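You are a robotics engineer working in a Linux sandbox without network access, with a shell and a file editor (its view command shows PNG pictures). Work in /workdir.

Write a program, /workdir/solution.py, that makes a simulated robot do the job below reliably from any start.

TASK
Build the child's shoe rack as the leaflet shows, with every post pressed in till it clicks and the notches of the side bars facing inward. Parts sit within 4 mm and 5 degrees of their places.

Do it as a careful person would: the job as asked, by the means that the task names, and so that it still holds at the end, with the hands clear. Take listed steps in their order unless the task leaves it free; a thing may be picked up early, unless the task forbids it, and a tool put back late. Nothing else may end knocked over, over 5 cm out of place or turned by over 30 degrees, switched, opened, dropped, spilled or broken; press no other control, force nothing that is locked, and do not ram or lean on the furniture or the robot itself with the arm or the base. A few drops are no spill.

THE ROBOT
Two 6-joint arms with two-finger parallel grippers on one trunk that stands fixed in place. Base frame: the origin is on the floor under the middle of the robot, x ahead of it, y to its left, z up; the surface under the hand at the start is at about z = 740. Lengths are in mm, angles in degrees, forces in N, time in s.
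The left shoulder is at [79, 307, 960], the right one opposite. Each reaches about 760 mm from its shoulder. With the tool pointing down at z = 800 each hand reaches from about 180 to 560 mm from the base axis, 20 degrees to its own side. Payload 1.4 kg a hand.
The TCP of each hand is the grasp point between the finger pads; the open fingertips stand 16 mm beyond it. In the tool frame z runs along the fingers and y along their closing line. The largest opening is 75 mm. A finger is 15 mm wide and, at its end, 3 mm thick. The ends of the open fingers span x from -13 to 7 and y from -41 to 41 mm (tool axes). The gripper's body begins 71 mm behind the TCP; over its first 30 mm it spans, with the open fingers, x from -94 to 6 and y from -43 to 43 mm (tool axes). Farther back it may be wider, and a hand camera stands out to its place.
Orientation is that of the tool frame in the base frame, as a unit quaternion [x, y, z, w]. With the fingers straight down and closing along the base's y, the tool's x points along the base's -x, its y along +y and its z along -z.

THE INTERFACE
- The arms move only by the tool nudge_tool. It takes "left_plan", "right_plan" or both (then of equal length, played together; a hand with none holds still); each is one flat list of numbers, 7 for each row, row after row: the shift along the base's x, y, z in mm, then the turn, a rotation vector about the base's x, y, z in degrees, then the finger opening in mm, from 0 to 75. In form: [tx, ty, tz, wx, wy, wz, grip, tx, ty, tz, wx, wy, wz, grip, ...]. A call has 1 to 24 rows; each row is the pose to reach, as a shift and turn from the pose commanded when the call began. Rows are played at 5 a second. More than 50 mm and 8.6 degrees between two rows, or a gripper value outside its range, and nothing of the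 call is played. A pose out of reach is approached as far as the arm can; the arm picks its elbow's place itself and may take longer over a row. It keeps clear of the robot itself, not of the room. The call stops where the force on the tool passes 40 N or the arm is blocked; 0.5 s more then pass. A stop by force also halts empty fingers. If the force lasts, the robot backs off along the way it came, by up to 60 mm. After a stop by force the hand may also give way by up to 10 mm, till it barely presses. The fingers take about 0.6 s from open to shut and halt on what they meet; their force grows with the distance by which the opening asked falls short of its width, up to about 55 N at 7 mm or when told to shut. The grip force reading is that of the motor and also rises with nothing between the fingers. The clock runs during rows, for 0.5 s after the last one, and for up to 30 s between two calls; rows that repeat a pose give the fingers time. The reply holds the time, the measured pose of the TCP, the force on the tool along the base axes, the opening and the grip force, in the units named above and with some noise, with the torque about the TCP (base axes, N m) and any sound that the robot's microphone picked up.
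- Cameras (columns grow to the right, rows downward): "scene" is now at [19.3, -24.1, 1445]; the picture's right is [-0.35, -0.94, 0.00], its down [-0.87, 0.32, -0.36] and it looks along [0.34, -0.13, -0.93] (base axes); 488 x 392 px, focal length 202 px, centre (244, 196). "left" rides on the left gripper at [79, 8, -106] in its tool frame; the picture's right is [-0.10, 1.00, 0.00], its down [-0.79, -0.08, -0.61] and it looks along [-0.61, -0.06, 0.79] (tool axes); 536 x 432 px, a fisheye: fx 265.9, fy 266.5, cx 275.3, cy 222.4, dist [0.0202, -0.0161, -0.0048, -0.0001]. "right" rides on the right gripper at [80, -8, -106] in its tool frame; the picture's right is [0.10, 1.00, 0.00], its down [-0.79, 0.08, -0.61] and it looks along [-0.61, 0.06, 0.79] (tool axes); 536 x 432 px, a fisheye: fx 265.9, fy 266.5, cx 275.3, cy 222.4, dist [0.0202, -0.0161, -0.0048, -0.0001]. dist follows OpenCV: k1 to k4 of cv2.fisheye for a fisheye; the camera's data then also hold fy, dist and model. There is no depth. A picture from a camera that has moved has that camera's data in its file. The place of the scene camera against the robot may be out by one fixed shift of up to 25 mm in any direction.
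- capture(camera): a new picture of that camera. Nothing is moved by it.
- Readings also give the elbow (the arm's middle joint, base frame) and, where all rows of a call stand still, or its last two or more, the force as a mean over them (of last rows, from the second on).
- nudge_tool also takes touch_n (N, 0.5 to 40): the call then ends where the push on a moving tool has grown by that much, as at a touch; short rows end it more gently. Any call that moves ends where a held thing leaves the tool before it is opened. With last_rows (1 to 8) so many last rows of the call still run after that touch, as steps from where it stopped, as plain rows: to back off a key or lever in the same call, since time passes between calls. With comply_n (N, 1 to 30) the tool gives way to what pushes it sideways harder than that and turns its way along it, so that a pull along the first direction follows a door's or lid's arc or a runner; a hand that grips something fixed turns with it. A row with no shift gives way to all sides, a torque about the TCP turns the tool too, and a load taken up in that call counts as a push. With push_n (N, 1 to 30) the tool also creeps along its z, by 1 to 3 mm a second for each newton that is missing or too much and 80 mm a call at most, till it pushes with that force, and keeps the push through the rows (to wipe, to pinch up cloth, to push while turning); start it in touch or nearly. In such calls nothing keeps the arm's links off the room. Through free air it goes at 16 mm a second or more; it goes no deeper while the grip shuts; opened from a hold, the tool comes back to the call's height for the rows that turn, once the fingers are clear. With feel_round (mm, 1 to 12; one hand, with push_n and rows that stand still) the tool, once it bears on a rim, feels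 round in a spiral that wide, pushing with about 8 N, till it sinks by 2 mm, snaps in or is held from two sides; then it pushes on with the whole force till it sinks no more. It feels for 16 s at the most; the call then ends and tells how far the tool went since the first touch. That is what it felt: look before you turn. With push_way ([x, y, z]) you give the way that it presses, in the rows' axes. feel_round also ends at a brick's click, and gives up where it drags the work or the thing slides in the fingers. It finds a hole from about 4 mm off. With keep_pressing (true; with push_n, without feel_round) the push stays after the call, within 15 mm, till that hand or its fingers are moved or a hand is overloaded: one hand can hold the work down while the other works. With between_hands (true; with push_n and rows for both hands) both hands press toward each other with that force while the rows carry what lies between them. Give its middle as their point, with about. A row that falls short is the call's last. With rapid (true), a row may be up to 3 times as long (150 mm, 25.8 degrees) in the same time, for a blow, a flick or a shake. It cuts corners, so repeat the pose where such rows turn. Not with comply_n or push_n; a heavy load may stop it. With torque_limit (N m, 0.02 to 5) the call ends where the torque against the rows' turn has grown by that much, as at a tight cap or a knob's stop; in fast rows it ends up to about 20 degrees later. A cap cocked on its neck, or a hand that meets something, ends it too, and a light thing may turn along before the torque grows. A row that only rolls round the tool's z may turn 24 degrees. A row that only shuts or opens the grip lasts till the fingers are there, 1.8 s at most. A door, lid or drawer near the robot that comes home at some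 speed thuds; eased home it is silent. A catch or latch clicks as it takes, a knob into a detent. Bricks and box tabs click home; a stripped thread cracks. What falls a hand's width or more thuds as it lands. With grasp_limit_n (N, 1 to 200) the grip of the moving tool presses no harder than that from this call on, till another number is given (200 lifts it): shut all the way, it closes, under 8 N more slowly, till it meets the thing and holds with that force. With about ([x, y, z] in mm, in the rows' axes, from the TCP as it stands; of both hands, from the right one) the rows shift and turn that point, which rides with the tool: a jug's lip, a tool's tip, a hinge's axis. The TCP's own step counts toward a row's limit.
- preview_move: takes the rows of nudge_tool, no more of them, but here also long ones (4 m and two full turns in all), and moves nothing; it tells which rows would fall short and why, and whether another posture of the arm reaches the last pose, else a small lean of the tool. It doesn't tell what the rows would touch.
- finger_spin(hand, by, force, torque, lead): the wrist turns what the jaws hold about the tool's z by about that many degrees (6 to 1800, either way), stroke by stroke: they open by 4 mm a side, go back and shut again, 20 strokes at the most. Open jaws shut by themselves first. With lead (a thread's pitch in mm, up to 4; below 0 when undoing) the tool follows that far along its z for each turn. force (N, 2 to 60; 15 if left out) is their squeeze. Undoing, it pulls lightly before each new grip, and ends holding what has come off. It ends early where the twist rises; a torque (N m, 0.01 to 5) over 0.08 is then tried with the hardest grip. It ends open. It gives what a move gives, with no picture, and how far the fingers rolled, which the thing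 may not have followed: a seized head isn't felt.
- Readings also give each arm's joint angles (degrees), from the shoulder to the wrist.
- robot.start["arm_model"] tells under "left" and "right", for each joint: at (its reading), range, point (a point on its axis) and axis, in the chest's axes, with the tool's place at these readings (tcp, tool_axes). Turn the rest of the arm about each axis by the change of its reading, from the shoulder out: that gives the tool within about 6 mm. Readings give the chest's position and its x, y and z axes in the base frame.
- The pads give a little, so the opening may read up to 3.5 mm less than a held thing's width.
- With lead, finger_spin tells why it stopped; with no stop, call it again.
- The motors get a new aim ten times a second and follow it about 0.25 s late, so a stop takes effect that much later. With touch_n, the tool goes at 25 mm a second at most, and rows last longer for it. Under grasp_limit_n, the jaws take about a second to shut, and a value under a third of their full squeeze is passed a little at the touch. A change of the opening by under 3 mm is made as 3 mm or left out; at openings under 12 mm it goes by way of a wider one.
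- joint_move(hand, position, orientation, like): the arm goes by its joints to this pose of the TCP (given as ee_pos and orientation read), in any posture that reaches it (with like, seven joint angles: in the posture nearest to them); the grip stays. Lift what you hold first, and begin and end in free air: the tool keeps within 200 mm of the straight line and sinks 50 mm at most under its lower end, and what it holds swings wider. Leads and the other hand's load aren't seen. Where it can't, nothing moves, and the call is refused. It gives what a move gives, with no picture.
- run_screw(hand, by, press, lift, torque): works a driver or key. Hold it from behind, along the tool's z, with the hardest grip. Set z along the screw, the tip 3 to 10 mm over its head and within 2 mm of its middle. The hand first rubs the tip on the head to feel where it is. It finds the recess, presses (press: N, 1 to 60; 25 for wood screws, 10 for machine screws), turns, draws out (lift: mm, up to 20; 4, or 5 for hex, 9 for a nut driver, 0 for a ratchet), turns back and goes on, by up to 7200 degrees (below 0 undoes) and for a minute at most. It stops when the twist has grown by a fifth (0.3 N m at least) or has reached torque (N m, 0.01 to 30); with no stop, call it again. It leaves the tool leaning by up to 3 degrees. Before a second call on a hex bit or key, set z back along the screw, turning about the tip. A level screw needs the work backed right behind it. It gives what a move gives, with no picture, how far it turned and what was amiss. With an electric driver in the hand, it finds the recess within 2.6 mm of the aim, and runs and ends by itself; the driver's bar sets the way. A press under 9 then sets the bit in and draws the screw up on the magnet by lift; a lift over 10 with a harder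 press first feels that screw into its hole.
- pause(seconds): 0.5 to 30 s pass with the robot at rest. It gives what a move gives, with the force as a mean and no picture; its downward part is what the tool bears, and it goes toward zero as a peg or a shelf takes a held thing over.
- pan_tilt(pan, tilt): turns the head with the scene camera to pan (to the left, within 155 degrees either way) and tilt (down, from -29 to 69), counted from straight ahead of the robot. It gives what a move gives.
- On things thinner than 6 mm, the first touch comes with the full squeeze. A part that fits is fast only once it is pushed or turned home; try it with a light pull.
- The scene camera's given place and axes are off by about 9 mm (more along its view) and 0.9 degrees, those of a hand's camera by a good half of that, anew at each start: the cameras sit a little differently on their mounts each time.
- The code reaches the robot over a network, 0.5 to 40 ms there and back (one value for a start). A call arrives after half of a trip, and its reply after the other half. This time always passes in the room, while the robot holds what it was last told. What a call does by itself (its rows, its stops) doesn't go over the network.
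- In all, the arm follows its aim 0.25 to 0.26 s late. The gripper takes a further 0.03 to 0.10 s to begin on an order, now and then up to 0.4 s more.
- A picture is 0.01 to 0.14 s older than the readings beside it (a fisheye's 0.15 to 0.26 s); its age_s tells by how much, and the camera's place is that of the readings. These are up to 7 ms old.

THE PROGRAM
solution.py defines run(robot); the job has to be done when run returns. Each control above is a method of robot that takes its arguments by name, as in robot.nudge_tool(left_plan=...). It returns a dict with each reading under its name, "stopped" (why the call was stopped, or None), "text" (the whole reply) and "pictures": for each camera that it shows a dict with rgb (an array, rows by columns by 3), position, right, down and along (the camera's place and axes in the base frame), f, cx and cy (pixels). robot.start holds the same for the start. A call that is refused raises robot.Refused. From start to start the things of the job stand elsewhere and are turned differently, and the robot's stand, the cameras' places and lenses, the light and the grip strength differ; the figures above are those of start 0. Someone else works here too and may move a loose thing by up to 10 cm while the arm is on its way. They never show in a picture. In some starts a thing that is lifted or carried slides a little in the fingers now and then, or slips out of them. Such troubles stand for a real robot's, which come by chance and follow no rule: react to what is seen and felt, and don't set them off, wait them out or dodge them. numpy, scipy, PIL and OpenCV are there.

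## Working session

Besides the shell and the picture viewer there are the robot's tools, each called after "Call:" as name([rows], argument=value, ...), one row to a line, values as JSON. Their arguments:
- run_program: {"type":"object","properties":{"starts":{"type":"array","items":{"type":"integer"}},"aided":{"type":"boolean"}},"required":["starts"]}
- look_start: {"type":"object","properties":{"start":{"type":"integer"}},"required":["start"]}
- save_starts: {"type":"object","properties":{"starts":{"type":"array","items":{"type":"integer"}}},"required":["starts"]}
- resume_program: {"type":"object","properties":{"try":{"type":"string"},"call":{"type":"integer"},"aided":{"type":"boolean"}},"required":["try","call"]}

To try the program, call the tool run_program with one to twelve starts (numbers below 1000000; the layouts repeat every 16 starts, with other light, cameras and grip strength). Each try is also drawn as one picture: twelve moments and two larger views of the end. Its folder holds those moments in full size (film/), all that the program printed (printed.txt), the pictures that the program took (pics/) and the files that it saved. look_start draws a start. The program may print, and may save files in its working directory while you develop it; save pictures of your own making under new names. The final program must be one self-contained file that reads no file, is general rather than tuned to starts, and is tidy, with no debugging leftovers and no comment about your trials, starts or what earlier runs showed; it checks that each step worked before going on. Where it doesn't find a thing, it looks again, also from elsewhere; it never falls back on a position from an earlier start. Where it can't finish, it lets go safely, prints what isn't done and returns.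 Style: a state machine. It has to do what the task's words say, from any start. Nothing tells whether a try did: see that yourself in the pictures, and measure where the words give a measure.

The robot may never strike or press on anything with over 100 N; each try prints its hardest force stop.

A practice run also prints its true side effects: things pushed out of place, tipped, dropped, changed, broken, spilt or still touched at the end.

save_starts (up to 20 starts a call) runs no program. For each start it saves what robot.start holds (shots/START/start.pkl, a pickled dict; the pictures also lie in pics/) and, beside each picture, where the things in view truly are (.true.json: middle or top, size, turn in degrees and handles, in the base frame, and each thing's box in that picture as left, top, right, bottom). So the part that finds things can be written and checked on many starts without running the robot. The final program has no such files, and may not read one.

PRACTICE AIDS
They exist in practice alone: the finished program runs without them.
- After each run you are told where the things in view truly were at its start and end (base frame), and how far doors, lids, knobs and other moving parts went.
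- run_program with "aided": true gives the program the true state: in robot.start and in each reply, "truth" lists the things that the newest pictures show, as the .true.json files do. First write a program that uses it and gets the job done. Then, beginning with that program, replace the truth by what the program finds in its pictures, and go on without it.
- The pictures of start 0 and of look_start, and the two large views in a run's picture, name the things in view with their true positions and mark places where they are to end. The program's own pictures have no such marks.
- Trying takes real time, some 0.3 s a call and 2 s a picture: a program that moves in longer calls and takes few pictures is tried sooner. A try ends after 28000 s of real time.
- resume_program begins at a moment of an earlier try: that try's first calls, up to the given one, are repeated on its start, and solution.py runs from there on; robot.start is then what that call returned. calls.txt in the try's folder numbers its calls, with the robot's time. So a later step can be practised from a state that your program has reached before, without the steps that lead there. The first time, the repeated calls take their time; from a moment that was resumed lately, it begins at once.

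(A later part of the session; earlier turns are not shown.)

View /workdir/v/a.png

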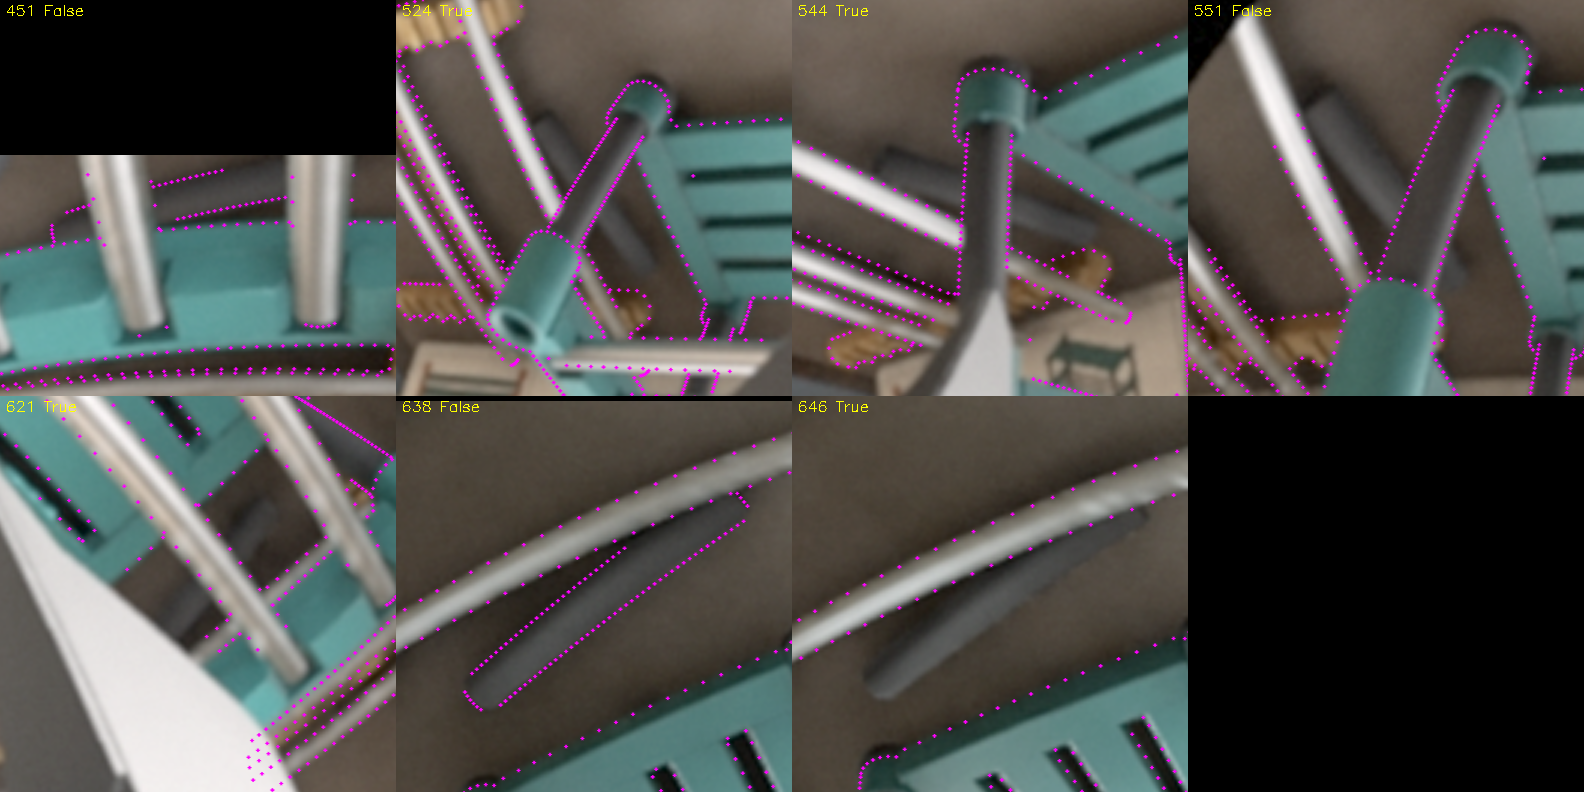

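```bash
cd /workdir && cat > dev/x.py <<'EOF'
from ed import sub
sub('src/a_geometry.py','''    """An arm can't get to a pose; nothing has been touched."""
''','''    """An arm can't get to a pose; nothing has been touched."""


class Bump(Trouble):
    """The robot has stopped a move because it met something."""
''')
sub('src/f_arm.py','raise Trouble(reply["stopped"])','raise Bump(reply["stopped"])')
sub('src/h_job.py','''                    self.planner.shun(self.move, 6 if isinstance(trouble, NoWay) else 1)
''','''                    self.planner.shun(self.move, 6 if isinstance(trouble, (NoWay, Bump)) else 1)
                if state == "pick" and isinstance(trouble, Bump) and not (self.move.part.hand or self.move.part.base):
                    self.write_off(self.move.part)
''')
EOF
(cd dev && python x.py); sed -n 219,223p src/c_belief.py; grep -h "TROUBLE" runs/03[0134]_*/trace.txt | sed 's/[0-9.]\+/N/g' | sort | uniq -c | sort -rn | cut -c1-150 | head -30; awk 'length>130' src/*.py; ./mk.sh; (python dev/fake.py 0 5 12 2>&1 | tail -8)
```

```text
    def lose(self, thing):
        thing.last_seen, thing.searches = self.where(thing)[:2, 3], 0
        thing.pose = thing.hand = thing.base = None
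        thing.built, thing.misses = False, 0
     28   TROUBLE dropped on purpose
     23   TROUBLE the rail doesn't go in
     14   TROUBLE stopped in row N (right hand): the force on the tool passed its limit at N N (the readings are from after the stop); the commanded p
     13   TROUBLE the middle bar has slipped out of the fingers
     12   TROUBLE the top bar has slipped out of the fingers
     12   TROUBLE the post and its seat are not seen well enough
      8   TROUBLE no hand can bring a top bar there
      6   TROUBLE the rail has slipped out of the fingers
      6   TROUBLE the rail doesn't lie in its notches
      5   TROUBLE the post is not where it was
      5   TROUBLE the middle bar is not where it was
      5   TROUBLE the left arm finds no free way
      5   TROUBLE stopped in row N (right hand): the held thing left the tool; the commanded pose is now the measured one
      4   TROUBLE stopped in row N (left hand): the force on the tool passed its limit at N N (the readings are from after the stop); the commanded po
      3   TROUBLE the top bar has been moved
      3   TROUBLE the top bar doesn't go in
      3   TROUBLE the post has slipped out of the fingers
      3   TROUBLE the post doesn't go in
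      3   TROUBLE no hand can bring a middle bar there
      2   TROUBLE the post or the shelf has moved
      2   TROUBLE the fingers have not closed on the top bar as expected
      2   TROUBLE the fingers have not closed on the middle bar as expected
      2   TROUBLE no top bar is to be found
      2   TROUBLE a move fell short
      1   TROUBLE the top bar is not where it was
      1   TROUBLE the shelf is not where it was
      1   TROUBLE the robot would not follow the way
      1   TROUBLE the middle bar or the shelf has moved
      1   TROUBLE the fingers have not closed on the rail as expected
      1   TROUBLE stopped in row N (left hand): the held thing left the tool; the commanded pose is now the measured one
The rack is built.
L5 69s calls 312 pics 101 rows 2855 worst (1, 'pick', 'upper near rail', 'right') Mpl7 sl Mpl13 sl Ppl0 fl0 Ppr1 fr0 Ppl0 fl0 Ppl7 hl fr0 Mpl1 fl0 Mpr2 fr0 Rpr1 lr Rpr1 lr Rpr2 lr v11 v11 v11 v11 v11 v11 Tpl9 sl Tpl11 sl Ppl1 fl0 Ppr5 fr0 Ppl1 fl0 Ppl5 fl1 Tpl1 fl0 Tpr3 fr0 Rpr5 lr Rpr5 lr Rpr6 lr v11 v11 v11 v11 v11 v11
The rack is built.
L12 73s calls 297 pics 96 rows 2700 worst (-5, 'pick', 'right top bar', 'right') Mpl9 sl Ppl0 fl0 Ppl1 fl1 Ppl0 fl0 Ppl1 fl1 Mpl1 fl0 Mpl4 fl1 Rpr2 lr Rpr1 lr Rpr1 lr v11 v11 v11 v11 v11 v11 Tpl11 sl Tpl12 sl Ppl0 fl0 Ppl3 fl2 Ppl0 fl0 Ppl1 fl1 Tpl2 fl0 Tpr3 fr0 Rpr7 lr Rpr6 lr Rpr6 lr v11 v11 v11 v11 v11 v11
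MB 517
```

```bash
cd /workdir && cat > dev/x.py <<'EOF'
from ed import sub
sub('src/f_arm.py','raise Bump(reply["stopped"])','raise (Trouble if "left the tool" in reply["stopped"] else Bump)(reply["stopped"])')
EOF
(cd dev && python x.py); python build.py solution.py; python -m pyflakes solution.py 2>&1 | head; python -c "import ast;ast.parse(open('solution.py').read())"; awk 'length>130' solution.py; wc -l solution.py; grep -n "open(\|pickle\|truth" solution.py; cp solution.py sol_035.py
```

```text
python3.13: No module named pyflakes
2829 solution.py
```

Call:
run_program(starts=[300,301,302,303,304,305,306,307,308,309,310,311])

```text
start 300: the program ran to its end; ended at 912 s after 617 calls; force stops 0; side effects: none; picture: runs/035_start300/film.png
truly, at the start (base frame, mm): bottom shelf middle [351.0, 36.0, 753.0], turned 96.0 degrees; middle side bar middle [273.0, 462.0, 760.0], turned 21.0 degrees; middle side bar middle [236.0, 295.0, 760.0], turned 91.0 degrees; rack rail middle [316.0, -216.0, 758.0], turned 0.0 degrees; rack rail middle [316.0, -256.0, 758.0], turned 0.0 degrees; rack rail middle [316.0, -296.0, 758.0], turned 0.0 degrees; top side bar middle [257.0, 347.0, 759.0], turned -87.0 degrees; top side bar middle [270.0, 242.0, 759.0], turned 90.0 degrees; rack rail middle [316.0, -336.0, 758.0], turned 0.0 degrees; rack rail middle [315.0, -376.0, 758.0], turned 0.0 degrees; rack rail middle [315.0, -416.0, 758.0], turned 0.0 degrees; rack post middle [401.0, 416.0, 807.0], turned -90.0 degrees; rack post middle [402.0, 366.0, 807.0], turned -90.0 degrees; rack post middle [402.0, 316.0, 807.0], turned -90.0 degrees; rack post middle [402.0, 266.0, 807.0], turned -90.0 degrees; rack post middle [451.0, 416.0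, 807.0], turned -90.0 degrees
truly, at the end (base frame, mm): bottom shelf middle [351.0, 36.0, 753.0], turned 96.0 degrees; middle side bar middle [334.0, 190.0, 868.0], turned -84.0 degrees; middle side bar middle [367.0, -118.0, 868.0], turned 96.0 degrees; rack rail middle [351.0, 36.0, 874.0], turned 96.0 degrees; rack rail middle [390.0, 41.0, 874.0], turned 96.0 degrees; rack rail middle [312.0, 29.0, 996.0], turned 96.0 degrees; top side bar middle [368.0, -120.0, 989.0], turned 96.0 degrees; top side bar middle [334.0, 191.0, 989.0], turned -84.0 degrees; rack rail middle [351.0, 35.0, 996.0], turned 96.0 degrees; rack rail middle [311.0, 31.0, 874.0], turned 96.0 degrees; rack rail middle [390.0, 40.0, 996.0], turned 96.0 degrees; rack post middle [406.0, 199.0, 929.0], turned -83.0 degrees; rack post middle [296.0, -126.0, 807.0], turned 127.0 degrees; rack post middle [262.0, 183.0, 807.0], turned 156.0 degrees; rack post middle [439.0, -110.0, 807.0], turned -114.0 degrees; rack post middle [406.0, 198.0, 807.0], turned -129.0 degrees
lower far left post, pick: the middle bar has been moved
lower near right post, fit: the post and its seat are not seen well enough
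lower near right post, fit: the post and its seat are not seen well enough
upper far right post: stopped in row 6 (left hand): the arm was blocked; the commanded pose is now the measured one
The rack is built.

start 301: the program ran to its end; ended at 1284 s after 868 calls; force stops 7, the hardest at 40 N; side effects: none; picture: runs/035_start301/film.png
truly, at the start (base frame, mm): bottom shelf middle [487.0, -35.0, 753.0], turned -91.0 degrees; middle side bar middle [409.0, 396.0, 760.0], turned -98.0 degrees; middle side bar middle [417.0, 204.0, 760.0], turned 98.0 degrees; rack rail middle [471.0, -276.0, 758.0], turned -1.0 degrees; rack rail middle [470.0, -316.0, 758.0], turned -1.0 degrees; rack rail middle [469.0, -356.0, 758.0], turned -1.0 degrees; top side bar middle [387.0, 326.0, 759.0], turned -88.0 degrees; top side bar middle [347.0, -8.0, 759.0], turned -16.0 degrees; rack rail middle [468.0, -396.0, 758.0], turned -1.0 degrees; rack rail middle [467.0, -436.0, 758.0], turned -1.0 degrees; rack rail middle [466.0, -476.0, 758.0], turned -1.0 degrees; rack post middle [556.0, 348.0, 807.0], turned -76.0 degrees; rack post middle [568.0, 300.0, 807.0], turned -76.0 degrees; rack post middle [580.0, 251.0, 807.0], turned -76.0 degrees; rack post middle [592.0, 202.0, 807.0], turned -76.0 degrees; rack post middle [605.0, 360.0, 807.0], turned -76.0 degrees
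truly, at the end (base frame, mm): bottom shelf middle [487.0, -35.0, 753.0], turned -91.0 degrees; middle side bar middle [491.0, 120.0, 868.0], turned -91.0 degrees; middle side bar middle [484.0, -190.0, 868.0], turned 89.0 degrees; rack rail middle [487.0, -36.0, 874.0], turned 89.0 degrees; rack rail middle [527.0, -37.0, 874.0], turned 89.0 degrees; rack rail middle [487.0, -37.0, 996.0], turned 89.0 degrees; top side bar middle [491.0, 121.0, 989.0], turned -91.0 degrees; top side bar middle [484.0, -191.0, 989.0], turned 89.0 degrees; rack rail middle [470.0, -25.0, 828.0], turned 93.0 degrees; rack rail middle [447.0, -34.0, 874.0], turned 89.0 degrees; rack rail middle [527.0, -35.0, 996.0], turned 89.0 degrees; rack post middle [556.0, -192.0, 807.0], turned 136.0 degrees; rack post middle [418.0, 121.0, 807.0], turned -76.0 degrees; rack post middle [412.0, -189.0, 807.0], turned -106.0 degrees; rack post middle [563.0, 119.0, 929.0], turned -91.0 degrees; rack post middle [556.0, -192.0, 929.0], turned 74.0 degrees
lower far left post, fit: the post and its seat are not seen well enough
lower near right post: stopped in row 6 (left hand): the arm was blocked; the commanded pose is now the measured one
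upper near right post: stopped in row 6 (left hand): the arm was blocked; the commanded pose is now the measured one
upper middle rail, set_down: a move fell short
upper near rail, check_rails: the rail doesn't lie in its notches
upper near rail, pick: the rail is not where it was
upper near rail, pick: the rail is not where it was
upper near rail, pick: stopped in row 4 (right hand): the force on the tool passed its limit at 40 N (the readings are from after the stop); the commanded pose is now the measured one
upper near rail, pick: stopped in row 8 (right hand): the force on the tool passed its limit at 40 N (the readings are from after the stop); the commanded pose is now the measured one
upper near rail, pick: stopped in row 9 (right hand): the force on the tool passed its limit at 40 N (the readings are from after the stop); the commanded pose is now the measured one
upper near rail, pick: stopped in row 7 (right hand): the force on the tool passed its limit at 40 N (the readings are from after the stop); the commanded pose is now the measured one
upper near rail, pick: stopped in row 1 (right hand): the force on the tool passed its limit at 40 N (the readings are from after the stop); the commanded pose is now the measured one
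upper near rail, pick: stopped in row 5 (right hand): the force on the tool passed its limit at 40 N (the readings are from after the stop); the commanded pose is now the measured one
upper near rail, pick: stopped in row 4 (right hand): the force on the tool passed its limit at 40 N (the readings are from after the stop); the commanded pose is now the measured one
Not done: upper near rail

start 302: the program ran to its end; ended at 911 s after 617 calls; force stops 0; side effects: none; picture: runs/035_start302/film.png
truly, at the start (base frame, mm): bottom shelf middle [438.0, 10.0, 753.0], turned -91.0 degrees; middle side bar middle [616.0, 365.0, 760.0], turned -178.0 degrees; middle side bar middle [353.0, 330.0, 760.0], turned 83.0 degrees; rack rail middle [417.0, -222.0, 758.0], turned 0.0 degrees; rack rail middle [417.0, -262.0, 758.0], turned 0.0 degrees; rack rail middle [418.0, -302.0, 758.0], turned 0.0 degrees; top side bar middle [363.0, 391.0, 759.0], turned -96.0 degrees; top side bar middle [370.0, 215.0, 759.0], turned 86.0 degrees; rack rail middle [418.0, -342.0, 758.0], turned 0.0 degrees; rack rail middle [418.0, -382.0, 758.0], turned 0.0 degrees; rack rail middle [418.0, -422.0, 758.0], turned 0.0 degrees; rack post middle [496.0, 401.0, 807.0], turned -84.0 degrees; rack post middle [501.0, 351.0, 807.0], turned -84.0 degrees; rack post middle [506.0, 301.0, 807.0], turned -84.0 degrees; rack post middle [511.0, 251.0, 807.0], turned -84.0 degrees; rack post middle [546.0, 406.0, 807.0], turned -84.0 degrees
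truly, at the end (base frame, mm): bottom shelf middle [438.0, 10.0, 753.0], turned -91.0 degrees; middle side bar middle [441.0, 165.0, 868.0], turned -91.0 degrees; middle side bar middle [434.0, -145.0, 868.0], turned 89.0 degrees; rack rail middle [438.0, 9.0, 996.0], turned 89.0 degrees; rack rail middle [438.0, 9.0, 874.0], turned 89.0 degrees; rack rail middle [398.0, 8.0, 996.0], turned 89.0 degrees; top side bar middle [442.0, 167.0, 989.0], turned -91.0 degrees; top side bar middle [435.0, -147.0, 989.0], turned 89.0 degrees; rack rail middle [478.0, 8.0, 996.0], turned 89.0 degrees; rack rail middle [478.0, 8.0, 874.0], turned 89.0 degrees; rack rail middle [398.0, 9.0, 874.0], turned 89.0 degrees; rack post middle [506.0, -147.0, 807.0], turned -91.0 degrees; rack post middle [369.0, 166.0, 807.0], turned -91.0 degrees; rack post middle [513.0, 164.0, 929.0], turned -76.0 degrees; rack post middle [363.0, -144.0, 807.0], turned 179.0 degrees; rack post middle [506.0, -147.0, 929.0], turned 89.0 degrees
lower far left post, fit: the post and its seat are not seen well enough
lower far right post: stopped in row 7 (left hand): the arm was blocked; the commanded pose is now the measured one
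The rack is built.

start 303: the program ran to its end; ended at 986 s after 650 calls; force stops 0; side effects: none; picture: runs/035_start303/film.png
truly, at the start (base frame, mm): bottom shelf middle [375.0, 3.0, 753.0], turned -80.0 degrees; middle side bar middle [278.0, 487.0, 760.0], turned -53.0 degrees; middle side bar middle [310.0, 297.0, 760.0], turned 109.0 degrees; rack rail middle [364.0, -230.0, 758.0], turned 1.0 degrees; rack rail middle [364.0, -270.0, 758.0], turned 1.0 degrees; rack rail middle [365.0, -310.0, 758.0], turned 1.0 degrees; top side bar middle [321.0, 384.0, 759.0], turned 87.0 degrees; top side bar middle [321.0, 222.0, 759.0], turned 92.0 degrees; rack rail middle [366.0, -350.0, 758.0], turned 1.0 degrees; rack rail middle [366.0, -390.0, 758.0], turned 1.0 degrees; rack rail middle [367.0, -430.0, 758.0], turned 1.0 degrees; rack post middle [497.0, 386.0, 807.0], turned -105.0 degrees; rack post middle [483.0, 338.0, 807.0], turned -105.0 degrees; rack post middle [470.0, 290.0, 807.0], turned -105.0 degrees; rack post middle [457.0, 241.0, 807.0], turned -105.0 degrees; rack post middle [545.0, 373.0, 807.0], turned -105.0 degrees
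truly, at the end (base frame, mm): bottom shelf middle [375.0, 3.0, 753.0], turned -80.0 degrees; middle side bar middle [349.0, 156.0, 868.0], turned -80.0 degrees; middle side bar middle [401.0, -150.0, 868.0], turned 100.0 degrees; rack rail middle [375.0, 2.0, 874.0], turned 100.0 degrees; rack rail middle [415.0, 9.0, 874.0], turned 100.0 degrees; rack rail middle [336.0, -7.0, 996.0], turned 100.0 degrees; top side bar middle [348.0, 156.0, 989.0], turned -81.0 degrees; top side bar middle [401.0, -151.0, 989.0], turned 100.0 degrees; rack rail middle [374.0, 3.0, 996.0], turned 100.0 degrees; rack rail middle [335.0, -3.0, 874.0], turned 100.0 degrees; rack rail middle [414.0, 8.0, 996.0], turned 100.0 degrees; rack post middle [330.0, -162.0, 807.0], turned 129.0 degrees; rack post middle [278.0, 144.0, 807.0], turned -95.0 degrees; rack post middle [472.0, -138.0, 807.0], turned 144.0 degrees; rack post middle [420.0, 168.0, 807.0], turned -95.0 degrees; rack post middle [472.0, -138.0, 929.0], turned -65.0 degrees
lower far right post: stopped in row 6 (left hand): the arm was blocked; the commanded pose is now the measured one
upper far right post: stopped in row 6 (left hand): the arm was blocked; the commanded pose is now the measured one
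The rack is built.

start 304: the program ran to its end; ended at 908 s after 595 calls; force stops 0; side effects: none; picture: runs/035_start304/film.png
truly, at the start (base frame, mm): bottom shelf middle [357.0, -115.0, 753.0], turned -89.0 degrees; middle side bar middle [251.0, 298.0, 760.0], turned -92.0 degrees; middle side bar middle [241.0, 139.0, 760.0], turned 96.0 degrees; rack rail middle [325.0, -359.0, 758.0], turned 0.0 degrees; rack rail middle [325.0, -399.0, 758.0], turned 0.0 degrees; rack rail middle [325.0, -439.0, 758.0], turned 0.0 degrees; top side bar middle [241.0, 203.0, 759.0], turned -85.0 degrees; top side bar middle [287.0, 86.0, 759.0], turned 88.0 degrees; rack rail middle [325.0, -479.0, 758.0], turned 0.0 degrees; rack rail middle [325.0, -519.0, 758.0], turned 0.0 degrees; rack rail middle [325.0, -559.0, 758.0], turned 0.0 degrees; rack post middle [415.0, 274.0, 807.0], turned -87.0 degrees; rack post middle [417.0, 224.0, 807.0], turned -87.0 degrees; rack post middle [420.0, 174.0, 807.0], turned -87.0 degrees; rack post middle [422.0, 124.0, 807.0], turned -87.0 degrees; rack post middle [465.0, 276.0, 807.0], turned -87.0 degrees
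truly, at the end (base frame, mm): bottom shelf middle [357.0, -116.0, 753.0], turned -89.0 degrees; middle side bar middle [354.0, 39.0, 868.0], turned -89.0 degrees; middle side bar middle [359.0, -271.0, 868.0], turned 91.0 degrees; rack rail middle [397.0, -115.0, 874.0], turned 91.0 degrees; rack rail middle [356.0, -115.0, 874.0], turned 91.0 degrees; rack rail middle [325.0, -438.0, 758.0], turned 0.0 degrees; top side bar middle [359.0, -271.0, 989.0], turned 91.0 degrees; top side bar middle [354.0, 40.0, 989.0], turned -89.0 degrees; rack rail middle [356.0, -116.0, 996.0], turned 91.0 degrees; rack rail middle [317.0, -117.0, 874.0], turned 91.0 degrees; rack rail middle [396.0, -115.0, 996.0], turned 91.0 degrees; rack post middle [282.0, 38.0, 807.0], turned -164.0 degrees; rack post middle [288.0, -272.0, 807.0], turned -29.0 degrees; rack post middle [432.0, -269.0, 807.0], turned -134.0 degrees; rack post middle [282.0, 39.0, 929.0], turned -149.0 degrees; rack post middle [287.0, -272.0, 929.0], turned -74.0 degrees
upper far left post, pick: the top bar is not where it was
upper near rail, choose: no hand can bring a rail there
upper near rail, choose: no hand can bring a rail there
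upper near rail, choose: no hand can bring a rail there
upper near rail, choose: no hand can bring a rail there
upper near rail, choose: no hand can bring a rail there
upper near rail, choose: no hand can bring a rail there
upper near rail, choose: no hand can bring a rail there
upper near rail, choose: no hand can bring a rail there
upper near rail, choose: no hand can bring a rail there
upper near rail, choose: no hand can bring a rail there
upper near rail, choose: no hand can bring a rail there
Not done: upper far rail (in, but perhaps not home), upper middle rail (in, but perhaps not home), upper near rail

start 305: the program ran to its end; ended at 960 s after 647 calls; force stops 0; side effects: none; picture: runs/035_start305/film.png
truly, at the start (base frame, mm): bottom shelf middle [392.0, 93.0, 753.0], turned -88.0 degrees; middle side bar middle [281.0, 538.0, 760.0], turned 18.0 degrees; middle side bar middle [299.0, 392.0, 760.0], turned 92.0 degrees; rack rail middle [371.0, -144.0, 758.0], turned -1.0 degrees; rack rail middle [370.0, -184.0, 758.0], turned -1.0 degrees; rack rail middle [369.0, -224.0, 758.0], turned -1.0 degrees; top side bar middle [379.0, 509.0, 759.0], turned 178.0 degrees; top side bar middle [320.0, 292.0, 759.0], turned 90.0 degrees; rack rail middle [369.0, -264.0, 758.0], turned -1.0 degrees; rack rail middle [368.0, -304.0, 758.0], turned -1.0 degrees; rack rail middle [368.0, -344.0, 758.0], turned -1.0 degrees; rack post middle [486.0, 472.0, 807.0], turned -102.0 degrees; rack post middle [475.0, 423.0, 807.0], turned -102.0 degrees; rack post middle [465.0, 374.0, 807.0], turned -102.0 degrees; rack post middle [454.0, 325.0, 807.0], turned -102.0 degrees; rack post middle [535.0, 461.0, 807.0], turned -102.0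 degrees
truly, at the end (base frame, mm): bottom shelf middle [392.0, 93.0, 753.0], turned -88.0 degrees; middle side bar middle [387.0, 248.0, 868.0], turned -88.0 degrees; middle side bar middle [396.0, -62.0, 868.0], turned 92.0 degrees; rack rail middle [352.0, 91.0, 874.0], turned 92.0 degrees; rack rail middle [392.0, 94.0, 874.0], turned 92.0 degrees; rack rail middle [351.0, 89.0, 996.0], turned 92.0 degrees; top side bar middle [396.0, -63.0, 989.0], turned 92.0 degrees; top side bar middle [387.0, 248.0, 989.0], turned -88.0 degrees; rack rail middle [391.0, 94.0, 996.0], turned 92.0 degrees; rack rail middle [431.0, 94.0, 996.0], turned 92.0 degrees; rack rail middle [432.0, 93.0, 874.0], turned 92.0 degrees; rack post middle [468.0, -60.0, 929.0], turned 122.0 degrees; rack post middle [315.0, 246.0, 807.0], turned -103.0 degrees; rack post middle [469.0, -60.0, 807.0], turned -118.0 degrees; rack post middle [459.0, 250.0, 807.0], turned -88.0 degrees; rack post middle [324.0, -65.0, 929.0], turned -133.0 degrees
lower near right post, fit: the post and its seat are not seen well enough
The rack is built.

start 306: the program ran to its end; ended at 759 s after 490 calls; force stops 0; side effects: none; picture: runs/035_start306/film.png
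truly, at the start (base frame, mm): bottom shelf middle [369.0, 33.0, 753.0], turned -86.0 degrees; middle side bar middle [289.0, 489.0, 760.0], turned 66.0 degrees; middle side bar middle [244.0, 280.0, 760.0], turned 72.0 degrees; rack rail middle [324.0, -202.0, 758.0], turned -2.0 degrees; rack rail middle [323.0, -242.0, 758.0], turned -2.0 degrees; rack rail middle [322.0, -282.0, 758.0], turned -2.0 degrees; top side bar middle [242.0, 395.0, 759.0], turned -85.0 degrees; top side bar middle [214.0, 43.0, 759.0], turned -1.0 degrees; rack rail middle [321.0, -322.0, 758.0], turned -2.0 degrees; rack rail middle [319.0, -362.0, 758.0], turned -2.0 degrees; rack rail middle [318.0, -402.0, 758.0], turned -2.0 degrees; rack post middle [440.0, 428.0, 807.0], turned -98.0 degrees; rack post middle [434.0, 379.0, 807.0], turned -98.0 degrees; rack post middle [427.0, 329.0, 807.0], turned -98.0 degrees; rack post middle [420.0, 279.0, 807.0], turned -98.0 degrees; rack post middle [490.0, 421.0, 807.0], turned -98.0 degrees
truly, at the end (base frame, mm): bottom shelf middle [369.0, 33.0, 753.0], turned -86.0 degrees; middle side bar middle [358.0, 187.0, 868.0], turned -86.0 degrees; middle side bar middle [379.0, -122.0, 868.0], turned 94.0 degrees; rack rail middle [369.0, 33.0, 874.0], turned 94.0 degrees; rack rail middle [409.0, 36.0, 874.0], turned 94.0 degrees; rack rail middle [322.0, -282.0, 758.0], turned -2.0 degrees; top side bar middle [358.0, 187.0, 989.0], turned -86.0 degrees; top side bar middle [214.0, 43.0, 759.0], turned -1.0 degrees; rack rail middle [321.0, -322.0, 758.0], turned -2.0 degrees; rack rail middle [329.0, 30.0, 874.0], turned 94.0 degrees; rack rail middle [318.0, -402.0, 758.0], turned -2.0 degrees; rack post middle [307.0, -127.0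, 807.0], turned 108.0 degrees; rack post middle [287.0, 183.0, 807.0], turned -101.0 degrees; rack post middle [451.0, -117.0, 807.0], turned -131.0 degrees; rack post middle [307.0, -127.0, 929.0], turned -87.0 degrees; rack post middle [287.0, 182.0, 929.0], turned -117.0 degrees
lower near right post, fit: the post and its seat are not seen well enough
lower near right post, fit: the post and its seat are not seen well enough
upper far right post: stopped in row 9 (left hand): the arm was blocked; the commanded pose is now the measured one
right top bar, choose: no hand can bring a top bar there
right top bar, choose: no hand can bring a top bar there
right top bar, choose: no hand can bring a top bar there
right top bar, choose: no hand can bring a top bar there
right top bar, choose: no hand can bring a top bar there
right top bar, choose: no hand can bring a top bar there
right top bar, choose: no hand can bring a top bar there
right top bar, choose: no hand can bring a top bar there
right top bar, choose: no hand can bring a top bar there
right top bar, choose: no hand can bring a top bar there
right top bar, choose: no hand can bring a top bar there
Not done: right top bar, upper far rail, upper middle rail, upper near rail

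start 307: the program ran to its end; ended at 950 s after 635 calls; force stops 0; side effects: none; picture: runs/035_start307/film.png
truly, at the start (base frame, mm): bottom shelf middle [451.0, -72.0, 753.0], turned -100.0 degrees; middle side bar middle [449.0, 381.0, 760.0], turned 29.0 degrees; middle side bar middle [415.0, 199.0, 760.0], turned 97.0 degrees; rack rail middle [475.0, -309.0, 758.0], turned 0.0 degrees; rack rail middle [475.0, -349.0, 758.0], turned 0.0 degrees; rack rail middle [475.0, -389.0, 758.0], turned 0.0 degrees; top side bar middle [677.0, 175.0, 759.0], turned -10.0 degrees; top side bar middle [414.0, 143.0, 759.0], turned 88.0 degrees; rack rail middle [475.0, -429.0, 758.0], turned 0.0 degrees; rack rail middle [475.0, -469.0, 758.0], turned 0.0 degrees; rack rail middle [475.0, -509.0, 758.0], turned 0.0 degrees; rack post middle [560.0, 310.0, 807.0], turned -92.0 degrees; rack post middle [558.0, 260.0, 807.0], turned -92.0 degrees; rack post middle [556.0, 210.0, 807.0], turned -92.0 degrees; rack post middle [554.0, 160.0, 807.0], turned -92.0 degrees; rack post middle [609.0, 308.0, 807.0], turned -92.0 degrees
truly, at the end (base frame, mm): bottom shelf middle [452.0, -73.0, 753.0], turned -100.0 degrees; middle side bar middle [479.0, 80.0, 868.0], turned -100.0 degrees; middle side bar middle [426.0, -226.0, 868.0], turned 80.0 degrees; rack rail middle [452.0, -73.0, 996.0], turned 80.0 degrees; rack rail middle [491.0, -81.0, 874.0], turned 80.0 degrees; rack rail middle [413.0, -66.0, 996.0], turned 80.0 degrees; top side bar middle [479.0, 80.0, 989.0], turned -100.0 degrees; top side bar middle [426.0, -227.0, 989.0], turned 80.0 degrees; rack rail middle [491.0, -82.0, 996.0], turned 80.0 degrees; rack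 rail middle [452.0, -74.0, 874.0], turned 80.0 degrees; rack rail middle [413.0, -68.0, 874.0], turned 80.0 degrees; rack post middle [550.0, 67.0, 807.0], turned -145.0 degrees; rack post middle [408.0, 92.0, 807.0], turned -84.0 degrees; rack post middle [355.0, -213.0, 807.0], turned -130.0 degrees; rack post middle [496.0, -238.0, 807.0], turned -40.0 degrees; rack post middle [550.0, 68.0, 929.0], turned -100.0 degrees
lower near right post: stopped in row 6 (left hand): the arm was blocked; the commanded pose is now the measured one
right top bar, fit: the top bar and its seat are not seen well enough
The rack is built.

start 308: the program ran to its end; ended at 1017 s after 654 calls; force stops 0; side effects: none; picture: runs/035_start308/film.png
truly, at the start (base frame, mm): bottom shelf middle [447.0, -34.0, 753.0], turned -98.0 degrees; middle side bar middle [379.0, 434.0, 760.0], turned 153.0 degrees; middle side bar middle [388.0, 208.0, 760.0], turned 83.0 degrees; rack rail middle [475.0, -259.0, 758.0], turned 0.0 degrees; rack rail middle [475.0, -299.0, 758.0], turned 0.0 degrees; rack rail middle [475.0, -339.0, 758.0], turned 0.0 degrees; top side bar middle [421.0, 300.0, 759.0], turned -93.0 degrees; top side bar middle [590.0, 407.0, 759.0], turned -93.0 degrees; rack rail middle [475.0, -379.0, 758.0], turned 0.0 degrees; rack rail middle [475.0, -419.0, 758.0], turned 0.0 degrees; rack rail middle [475.0, -459.0, 758.0], turned 0.0 degrees; rack post middle [566.0, 336.0, 807.0], turned -90.0 degrees; rack post middle [566.0, 286.0, 807.0], turned -90.0 degrees; rack post middle [566.0, 236.0, 807.0], turned -90.0 degrees; rack post middle [566.0, 186.0, 807.0], turned -90.0 degrees; rack post middle [616.0, 336.0, 807.0],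 turned -90.0 degrees
truly, at the end (base frame, mm): bottom shelf middle [447.0, -34.0, 753.0], turned -98.0 degrees; middle side bar middle [469.0, 120.0, 868.0], turned -98.0 degrees; middle side bar middle [425.0, -187.0, 868.0], turned 82.0 degrees; rack rail middle [486.0, -41.0, 996.0], turned 82.0 degrees; rack rail middle [487.0, -39.0, 874.0], turned 82.0 degrees; rack rail middle [407.0, -30.0, 996.0], turned 82.0 degrees; top side bar middle [424.0, -188.0, 989.0], turned 82.0 degrees; top side bar middle [470.0, 121.0, 989.0], turned -98.0 degrees; rack rail middle [446.0, -35.0, 996.0], turned 82.0 degrees; rack rail middle [447.0, -34.0, 874.0], turned 82.0 degrees; rack rail middle [407.0, -29.0, 874.0], turned 82.0 degrees; rack post middle [496.0, -198.0, 807.0], turned 128.0 degrees; rack post middle [398.0, 130.0, 807.0], turned -83.0 degrees; rack post middle [354.0, -177.0, 807.0], turned -114.0 degrees; rack post middle [541.0, 110.0, 929.0], turned -98.0 degrees; rack post middle [496.0, -198.0, 929.0], turned 52.0 degrees
lower far left post, pick: the middle bar has been moved
lower near right post, fit: the post and its seat are not seen well enough
The rack is built.

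start 309: the program ran to its end; ended at 1038 s after 693 calls; force stops 0; side effects: none; picture: runs/035_start309/film.png
truly, at the start (base frame, mm): bottom shelf middle [317.0, -78.0, 753.0], turned -106.0 degrees; middle side bar middle [240.0, 380.0, 760.0], turned 159.0 degrees; middle side bar middle [246.0, 206.0, 760.0], turned 90.0 degrees; rack rail middle [325.0, -309.0, 758.0], turned 0.0 degrees; rack rail middle [325.0, -349.0, 758.0], turned 0.0 degrees; rack rail middle [325.0, -389.0, 758.0], turned 0.0 degrees; top side bar middle [271.0, 262.0, 759.0], turned -94.0 degrees; top side bar middle [261.0, 150.0, 759.0], turned -85.0 degrees; rack rail middle [325.0, -429.0, 758.0], turned 0.0 degrees; rack rail middle [325.0, -469.0, 758.0], turned 0.0 degrees; rack rail middle [325.0, -509.0, 758.0], turned 0.0 degrees; rack post middle [458.0, 329.0, 807.0], turned -104.0 degrees; rack post middle [445.0, 280.0, 807.0], turned -104.0 degrees; rack post middle [433.0, 232.0, 807.0], turned -104.0 degrees; rack post middle [421.0, 183.0, 807.0], turned -104.0 degrees; rack post middle [506.0, 317.0, 807.0], turned -104.0 degrees
truly, at the end (base frame, mm): bottom shelf middle [317.0, -78.0, 753.0], turned -106.0 degrees; middle side bar middle [274.0, -228.0, 868.0], turned 74.0 degrees; middle side bar middle [360.0, 70.0, 868.0], turned -106.0 degrees; rack rail middle [355.0, -92.0, 996.0], turned 74.0 degrees; rack rail middle [356.0, -91.0, 874.0], turned 74.0 degrees; rack rail middle [278.0, -70.0, 996.0], turned 74.0 degrees; top side bar middle [361.0, 71.0, 989.0], turned -106.0 degrees; top side bar middle [274.0, -229.0, 989.0], turned 74.0 degrees; rack rail middle [317.0, -80.0, 996.0], turned 74.0 degrees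; rack rail middle [317.0, -80.0, 874.0], turned 74.0 degrees; rack rail middle [279.0, -68.0, 874.0], turned 74.0 degrees; rack post middle [429.0, 50.0, 929.0], turned -107.0 degrees; rack post middle [205.0, -207.0, 807.0], turned -17.0 degrees; rack post middle [291.0, 91.0, 807.0], turned -120.0 degrees; rack post middle [205.0, -208.0, 929.0], turned 163.0 degrees; rack post middle [291.0, 91.0, 929.0], turned 148.0 degrees
The rack is built.

start 310: the program ran to its end; ended at 1008 s after 662 calls; force stops 0; side effects: none; picture: runs/035_start310/film.png
truly, at the start (base frame, mm): bottom shelf middle [494.0, 57.0, 753.0], turned -91.0 degrees; middle side bar middle [428.0, 493.0, 760.0], turned 84.0 degrees; middle side bar middle [331.0, 82.0, 760.0], turned 167.0 degrees; rack rail middle [475.0, -159.0, 758.0], turned 0.0 degrees; rack rail middle [475.0, -199.0, 758.0], turned 0.0 degrees; rack rail middle [475.0, -239.0, 758.0], turned 0.0 degrees; top side bar middle [393.0, 428.0, 759.0], turned -97.0 degrees; top side bar middle [399.0, 326.0, 759.0], turned -64.0 degrees; rack rail middle [475.0, -279.0, 758.0], turned 0.0 degrees; rack rail middle [475.0, -319.0, 758.0], turned 0.0 degrees; rack rail middle [475.0, -359.0, 758.0], turned 0.0 degrees; rack post middle [571.0, 427.0, 807.0], turned -90.0 degrees; rack post middle [571.0, 377.0, 807.0], turned -90.0 degrees; rack post middle [571.0, 327.0, 807.0], turned -90.0 degrees; rack post middle [571.0, 277.0, 807.0], turned -90.0 degrees; rack post middle [621.0, 427.0, 807.0], turned -90.0 degrees
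truly, at the end (base frame, mm): bottom shelf middle [493.0, 57.0, 753.0], turned -91.0 degrees; middle side bar middle [490.0, -98.0, 868.0], turned 89.0 degrees; middle side bar middle [497.0, 212.0, 868.0], turned -92.0 degrees; rack rail middle [494.0, 55.0, 996.0], turned 89.0 degrees; rack rail middle [454.0, 57.0, 874.0], turned 89.0 degrees; rack rail middle [453.0, 59.0, 996.0], turned 89.0 degrees; top side bar middle [490.0, -99.0, 989.0], turned 89.0 degrees; top side bar middle [497.0, 212.0, 989.0], turned -92.0 degrees; rack rail middle [534.0, 54.0, 996.0], turned 89.0 degrees; rack rail middle [533.0, 56.0, 874.0], turned 89.0 degrees; rack rail middle [493.0, 57.0, 874.0], turned 89.0 degrees; rack post middle [418.0, -96.0, 807.0], turned -106.0 degrees; rack post middle [425.0, 214.0, 807.0], turned -91.0 degrees; rack post middle [562.0, -99.0, 807.0], turned 74.0 degrees; rack post middle [569.0, 210.0, 807.0], turned -166.0 degrees; rack post middle [569.0, 210.0, 929.0], turned -31.0 degrees
lower far left post, fit: the post and its seat are not seen well enough
The rack is built.

start 311: the program ran to its end; ended at 1207 s after 769 calls; force stops 0; side effects: none; picture: runs/035_start311/film.png
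truly, at the start (base frame, mm): bottom shelf middle [424.0, -10.0, 753.0], turned -86.0 degrees; middle side bar middle [275.0, 436.0, 760.0], turned -180.0 degrees; middle side bar middle [320.0, 252.0, 760.0], turned 90.0 degrees; rack rail middle [272.0, -37.0, 746.0], turned -89.0 degrees; rack rail middle [375.0, -299.0, 758.0], turned 0.0 degrees; rack rail middle [375.0, -339.0, 758.0], turned 0.0 degrees; top side bar middle [301.0, 304.0, 759.0], turned -86.0 degrees; top side bar middle [332.0, 209.0, 759.0], turned 91.0 degrees; rack rail middle [375.0, -379.0, 758.0], turned 0.0 degrees; rack rail middle [375.0, -419.0, 758.0], turned 0.0 degrees; rack rail middle [375.0, -459.0, 758.0], turned 0.0 degrees; rack post middle [483.0, 396.0, 807.0], turned -95.0 degrees; rack post middle [478.0, 346.0, 807.0], turned -95.0 degrees; rack post middle [473.0, 297.0, 807.0], turned -95.0 degrees; rack post middle [468.0, 247.0, 807.0], turned -95.0 degrees; rack post middle [532.0, 391.0, 807.0], turned -95.0 degrees
truly, at the end (base frame, mm): bottom shelf middle [424.0, -10.0, 753.0], turned -86.0 degrees; middle side bar middle [433.0, -165.0, 868.0], turned 94.0 degrees; middle side bar middle [415.0, 145.0, 868.0], turned -86.0 degrees; rack rail middle [384.0, -11.0, 996.0], turned -87.0 degrees; rack rail middle [464.0, -7.0, 874.0], turned 93.0 degrees; rack rail middle [424.0, -12.0, 996.0], turned 93.0 degrees; top side bar middle [415.0, 145.0, 989.0], turned -86.0 degrees; top side bar middle [433.0, -165.0, 989.0], turned 94.0 degrees; rack rail middle [464.0, -8.0, 996.0], turned 93.0 degrees; rack rail middle [424.0, -10.0, 874.0], turned 93.0 degrees; rack rail middle [384.0, -12.0, 874.0], turned 93.0 degrees; rack post middle [362.0,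 -169.0, 807.0], turned 168.0 degrees; rack post middle [343.0, 140.0, 807.0], turned -131.0 degrees; rack post middle [506.0, -160.0, 807.0], turned 109.0 degrees; rack post middle [486.0, 149.0, 807.0], turned -72.0 degrees; rack post middle [362.0, -169.0, 929.0], turned -102.0 degrees
upper far left post, pick: stopped in row 6 (left hand): the held thing left the tool; the commanded pose is now the measured one
upper far left post, recover: the top bar has slipped out of the fingers
upper near right post: stopped in row 6 (left hand): the arm was blocked; the commanded pose is now the measured one
The rack is built.
```

```bash
cd /workdir; ls runs/035_start304 runs/035_start304/film; ls runs/035_start304/pics | wc -l; tail -12 runs/035_start304/calls.txt | cut -c1-200; cat dev/fake.py
```

```text
runs/035_start304:
calls.txt
film
film.png
pics
printed.txt
solution.py

runs/035_start304/film:
00_0s.png
01_34s.png
02_72s.png
03_103s.png
04_150s.png
05_213s.png
06_307s.png
07_428s.png
08_594s.png
09_696s.png
10_816s.png
11_908s.png
210
584 885.8 s pause
585 885.8 s capture
586 888.1 s nudge_tool
587 890.1 s nudge_tool
588 891.6 s nudge_tool
589 893.2 s nudge_tool
590 894.7 s nudge_tool
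591 896.2 s nudge_tool
592 898.0 s nudge_tool
593 902.8 s nudge_tool
594 902.9 s preview_move
595 908.2 s nudge_tool
from common import *
import traceback
LAY=pickle.load(open('/workdir/dev/layouts.pkl','rb'))
class Fake:
    class Refused(Exception): pass
    def __init__(s,n):
        s.start=pickle.load(open(f'/workdir/shots/{n}/start.pkl','rb')); s.k={h:Kinematics(s.start,h) for h in HANDS}
        s.q={h:np.array(s.start[h+'_joint angles'])[JOINTS]*DEG for h in HANDS}; s.cmd={h:s.k[h].forward(s.q[h]) for h in HANDS}; s.w={h:75. for h in HANDS}; s.calls=s.pics=s.rows=0; s.pressing=False; s.worst=(99,); s.rng=np.random.default_rng(n)
    def preview_move(s,**kw): return {'text':'every row is in reach'}
    def capture(s,camera): s.pics+=1; return {'pictures':s.start['pictures']}
    def nudge_tool(s,**kw):
        (k,plan),=kw.items(); h=k[:-5]; rows=np.reshape(plan,(-1,7)); s.calls+=1; s.rows+=len(rows); kin=s.k[h]; arm=s.job.arms[h]; last=s.cmd[h]; b=s.job.belief
        assert len(rows)<=24 and np.isfinite(rows).all()
        noise=s.rng.normal(0,.35,3)
        for r in rows:
            T=pose(expm(r[3:6]*DEG)@s.cmd[h][:3,:3],s.cmd[h][:3,3]+r[:3]+noise); d=between(last,T); last=T
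            assert norm(d[:3])<50 and norm(d[3:])<8.6*DEG,d
            a=kin.inverse(T)
            if kin.margin(a)<-0.5 and (np.isnan(a).any() or np.minimum(a-kin.limits[:,0],kin.limits[:,1]-a).min()<0): print('   ROW OUT OF REACH',s.job.state,h,a/DEG); a=np.nan_to_num(a,nan=0)+np.isnan(a)*s.q[h]
            f=Arm.FRICTION+np.eye(6)[1]*.085*DEG*abs(kin.weight_torque(s.q[h])[1]); a=a-(arm.rest(s.q[h])-arm.middle-s.q[h])
            if not s.pressing: s.q[h]=np.clip(s.q[h],a-f,a+f)
            if s.job.room.low is not None and not s.pressing:
                m=s.job.move; ig=[m.part] if m and not m.part.hand==h else []
                c=s.job.room.clearance(h,s.q[h]+b.joint_error(h,s.q[h],arm.sides),s.w[h],None,ig)
                if c<s.worst[0]: s.worst=(round(float(c)),s.job.state,s.job.seat.name,h)
        s.cmd[h]=last; g=rows[-1,6]
        if g>0: s.w[h]=g
        elif s.w[h]>26.5:
            p=s.job.move.part; y=np.abs(s.k[h].forward(s.q[h])[:3,1]@b.where(p)[:3,:3]); s.w[h]=(p.kind.width if p.kind.round or y[0]>y[2] else 25)-3
        return s.pause(0)
    def pause(s,seconds):
        r={'text':'','stopped':None}
        for h in HANDS:
            T=s.k[h].forward(s.q[h]); q=np.zeros(7); q[JOINTS]=s.q[h]/DEG
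            r.update({h+'_joint angles':q,h+'_ee_pos':T[:3,3],h+'_orientation':Rotation.from_matrix(T[:3,:3]).as_quat(),h+'_grip_width':s.w[h]})
        return r
def run(n,flip=0,verbose=False,prepare=None):
    L=LAY[n]; rb=Fake(n); job=rb.job=Job(rb); b=job.belief; t0=time.time(); log=[]
    def discover(view,depths):
        if b.shelf.pose is None: b.put(b.shelf,L['shelf'],spread(1,.1))
        elif b.things[1].pose is None:
            for t,k in zip(b.things[1:3],('block','holder')):
                b.put(t,L[k],spread(1,.1)); kind,slots,d=STORES[t.kind]
                for p,x in zip(b.of(kind),slots[::-1]): b.put(p,t.pose@x,d,t)
            for p,x in zip(b.of(RAIL)[::-1],L['loose rails']): b.put(p,x,spread(1,.1))
            for kind,k in((MIDDLE_BAR,'middle'),(TOP_BAR,'top')):
                for i,(p,x) in enumerate(zip(b.of(kind),L[k])): b.put(p,x@turn('z',180*(flip>>i&1)),spread(1,.1))
            if prepare: prepare(job)
    def follow(view,t):
        if t.kind is RAIL and (t.hand or t.built): return
        X=inv(b.camera(view.name))@b.where(t); P,o=job.sight.outline(view,t.kind,X,job.sight.surroundings(view.name,[t]))
        if len(P)<12: return
        uv,nn,mv=view.linearise(X,P,o); J=(nn[:,None]@mv)[:,0]; H=J.T@J*4*min(1,80/len(J)); H=np.linalg.inv(np.eye(6)+H@(spread([.9,.9,.3],.15) if t.kind is RAIL else spread(.2,.15)))@H
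        b.observe_thing(view.name,t,Fit(X,H,np.zeros(6),1,len(P))); t.seen+=1
    vote=job.sight.vote_on_rail
    def vote_on_rail(v,*a):
        r=[.08*(x!=0) for x in vote(v,*a)]; log.append('v%d%d'%(r[0]>0,r[1]>0)); return r
    job.sight.vote_on_rail=vote_on_rail; job.sight.discover=discover; job.sight.follow=follow; job.sight.back_of_table=lambda v:L['wall'][[0,2]]; job.sight.find_fingers=lambda h,v:True
    for a in job.arms.values():
        def press(q,p,f,a=a): rb.pressing=True; Arm.press(a,q,p,f); a.clicks+=1
        def relax(q,a=a): Arm.relax(a,q); rb.pressing=False
        a.press,a.relax=press,relax
    for name in 'survey choose review search pick carry hand_over set_down fit lay secure press check_bar check_rails recover finish'.split():
        def wrap(name=name,f=getattr(job,name)):
            job.state=name; t=time.time(); m=job.move
            if name in('pick','hand_over','set_down','fit','lay'): log.append((m.part.kind.name[0].upper() if name=='pick' else '')+name[0]+m.hand[0]+('%.0f'%m.cost if name in('pick','fit') else ''))
            r=f()
            if verbose: print('  ',job.seat.name,name,'%.1fs'%(time.time()-t),rb.calls,rb.pics,job.move and (job.move.hand,round(job.move.cost,1),job.move.tool[:3,3],job.move.tool[:3,2]))
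            return r
        setattr(job,name,wrap)
    try: job.run()
    except Exception: traceback.print_exc()
    print(f'L{n}',f'{time.time()-t0:.0f}s calls',rb.calls,'pics',rb.pics,'rows',rb.rows,'worst',rb.worst,' '.join(log),flush=True)
    return job
if __name__=='__main__':
    for a in sys.argv[2:]: run(int(a),int(sys.argv[1][0]),'v' in sys.argv[1])
    import resource; print('MB',resource.getrusage(resource.RUSAGE_SELF).ru_maxrss//1024)
```

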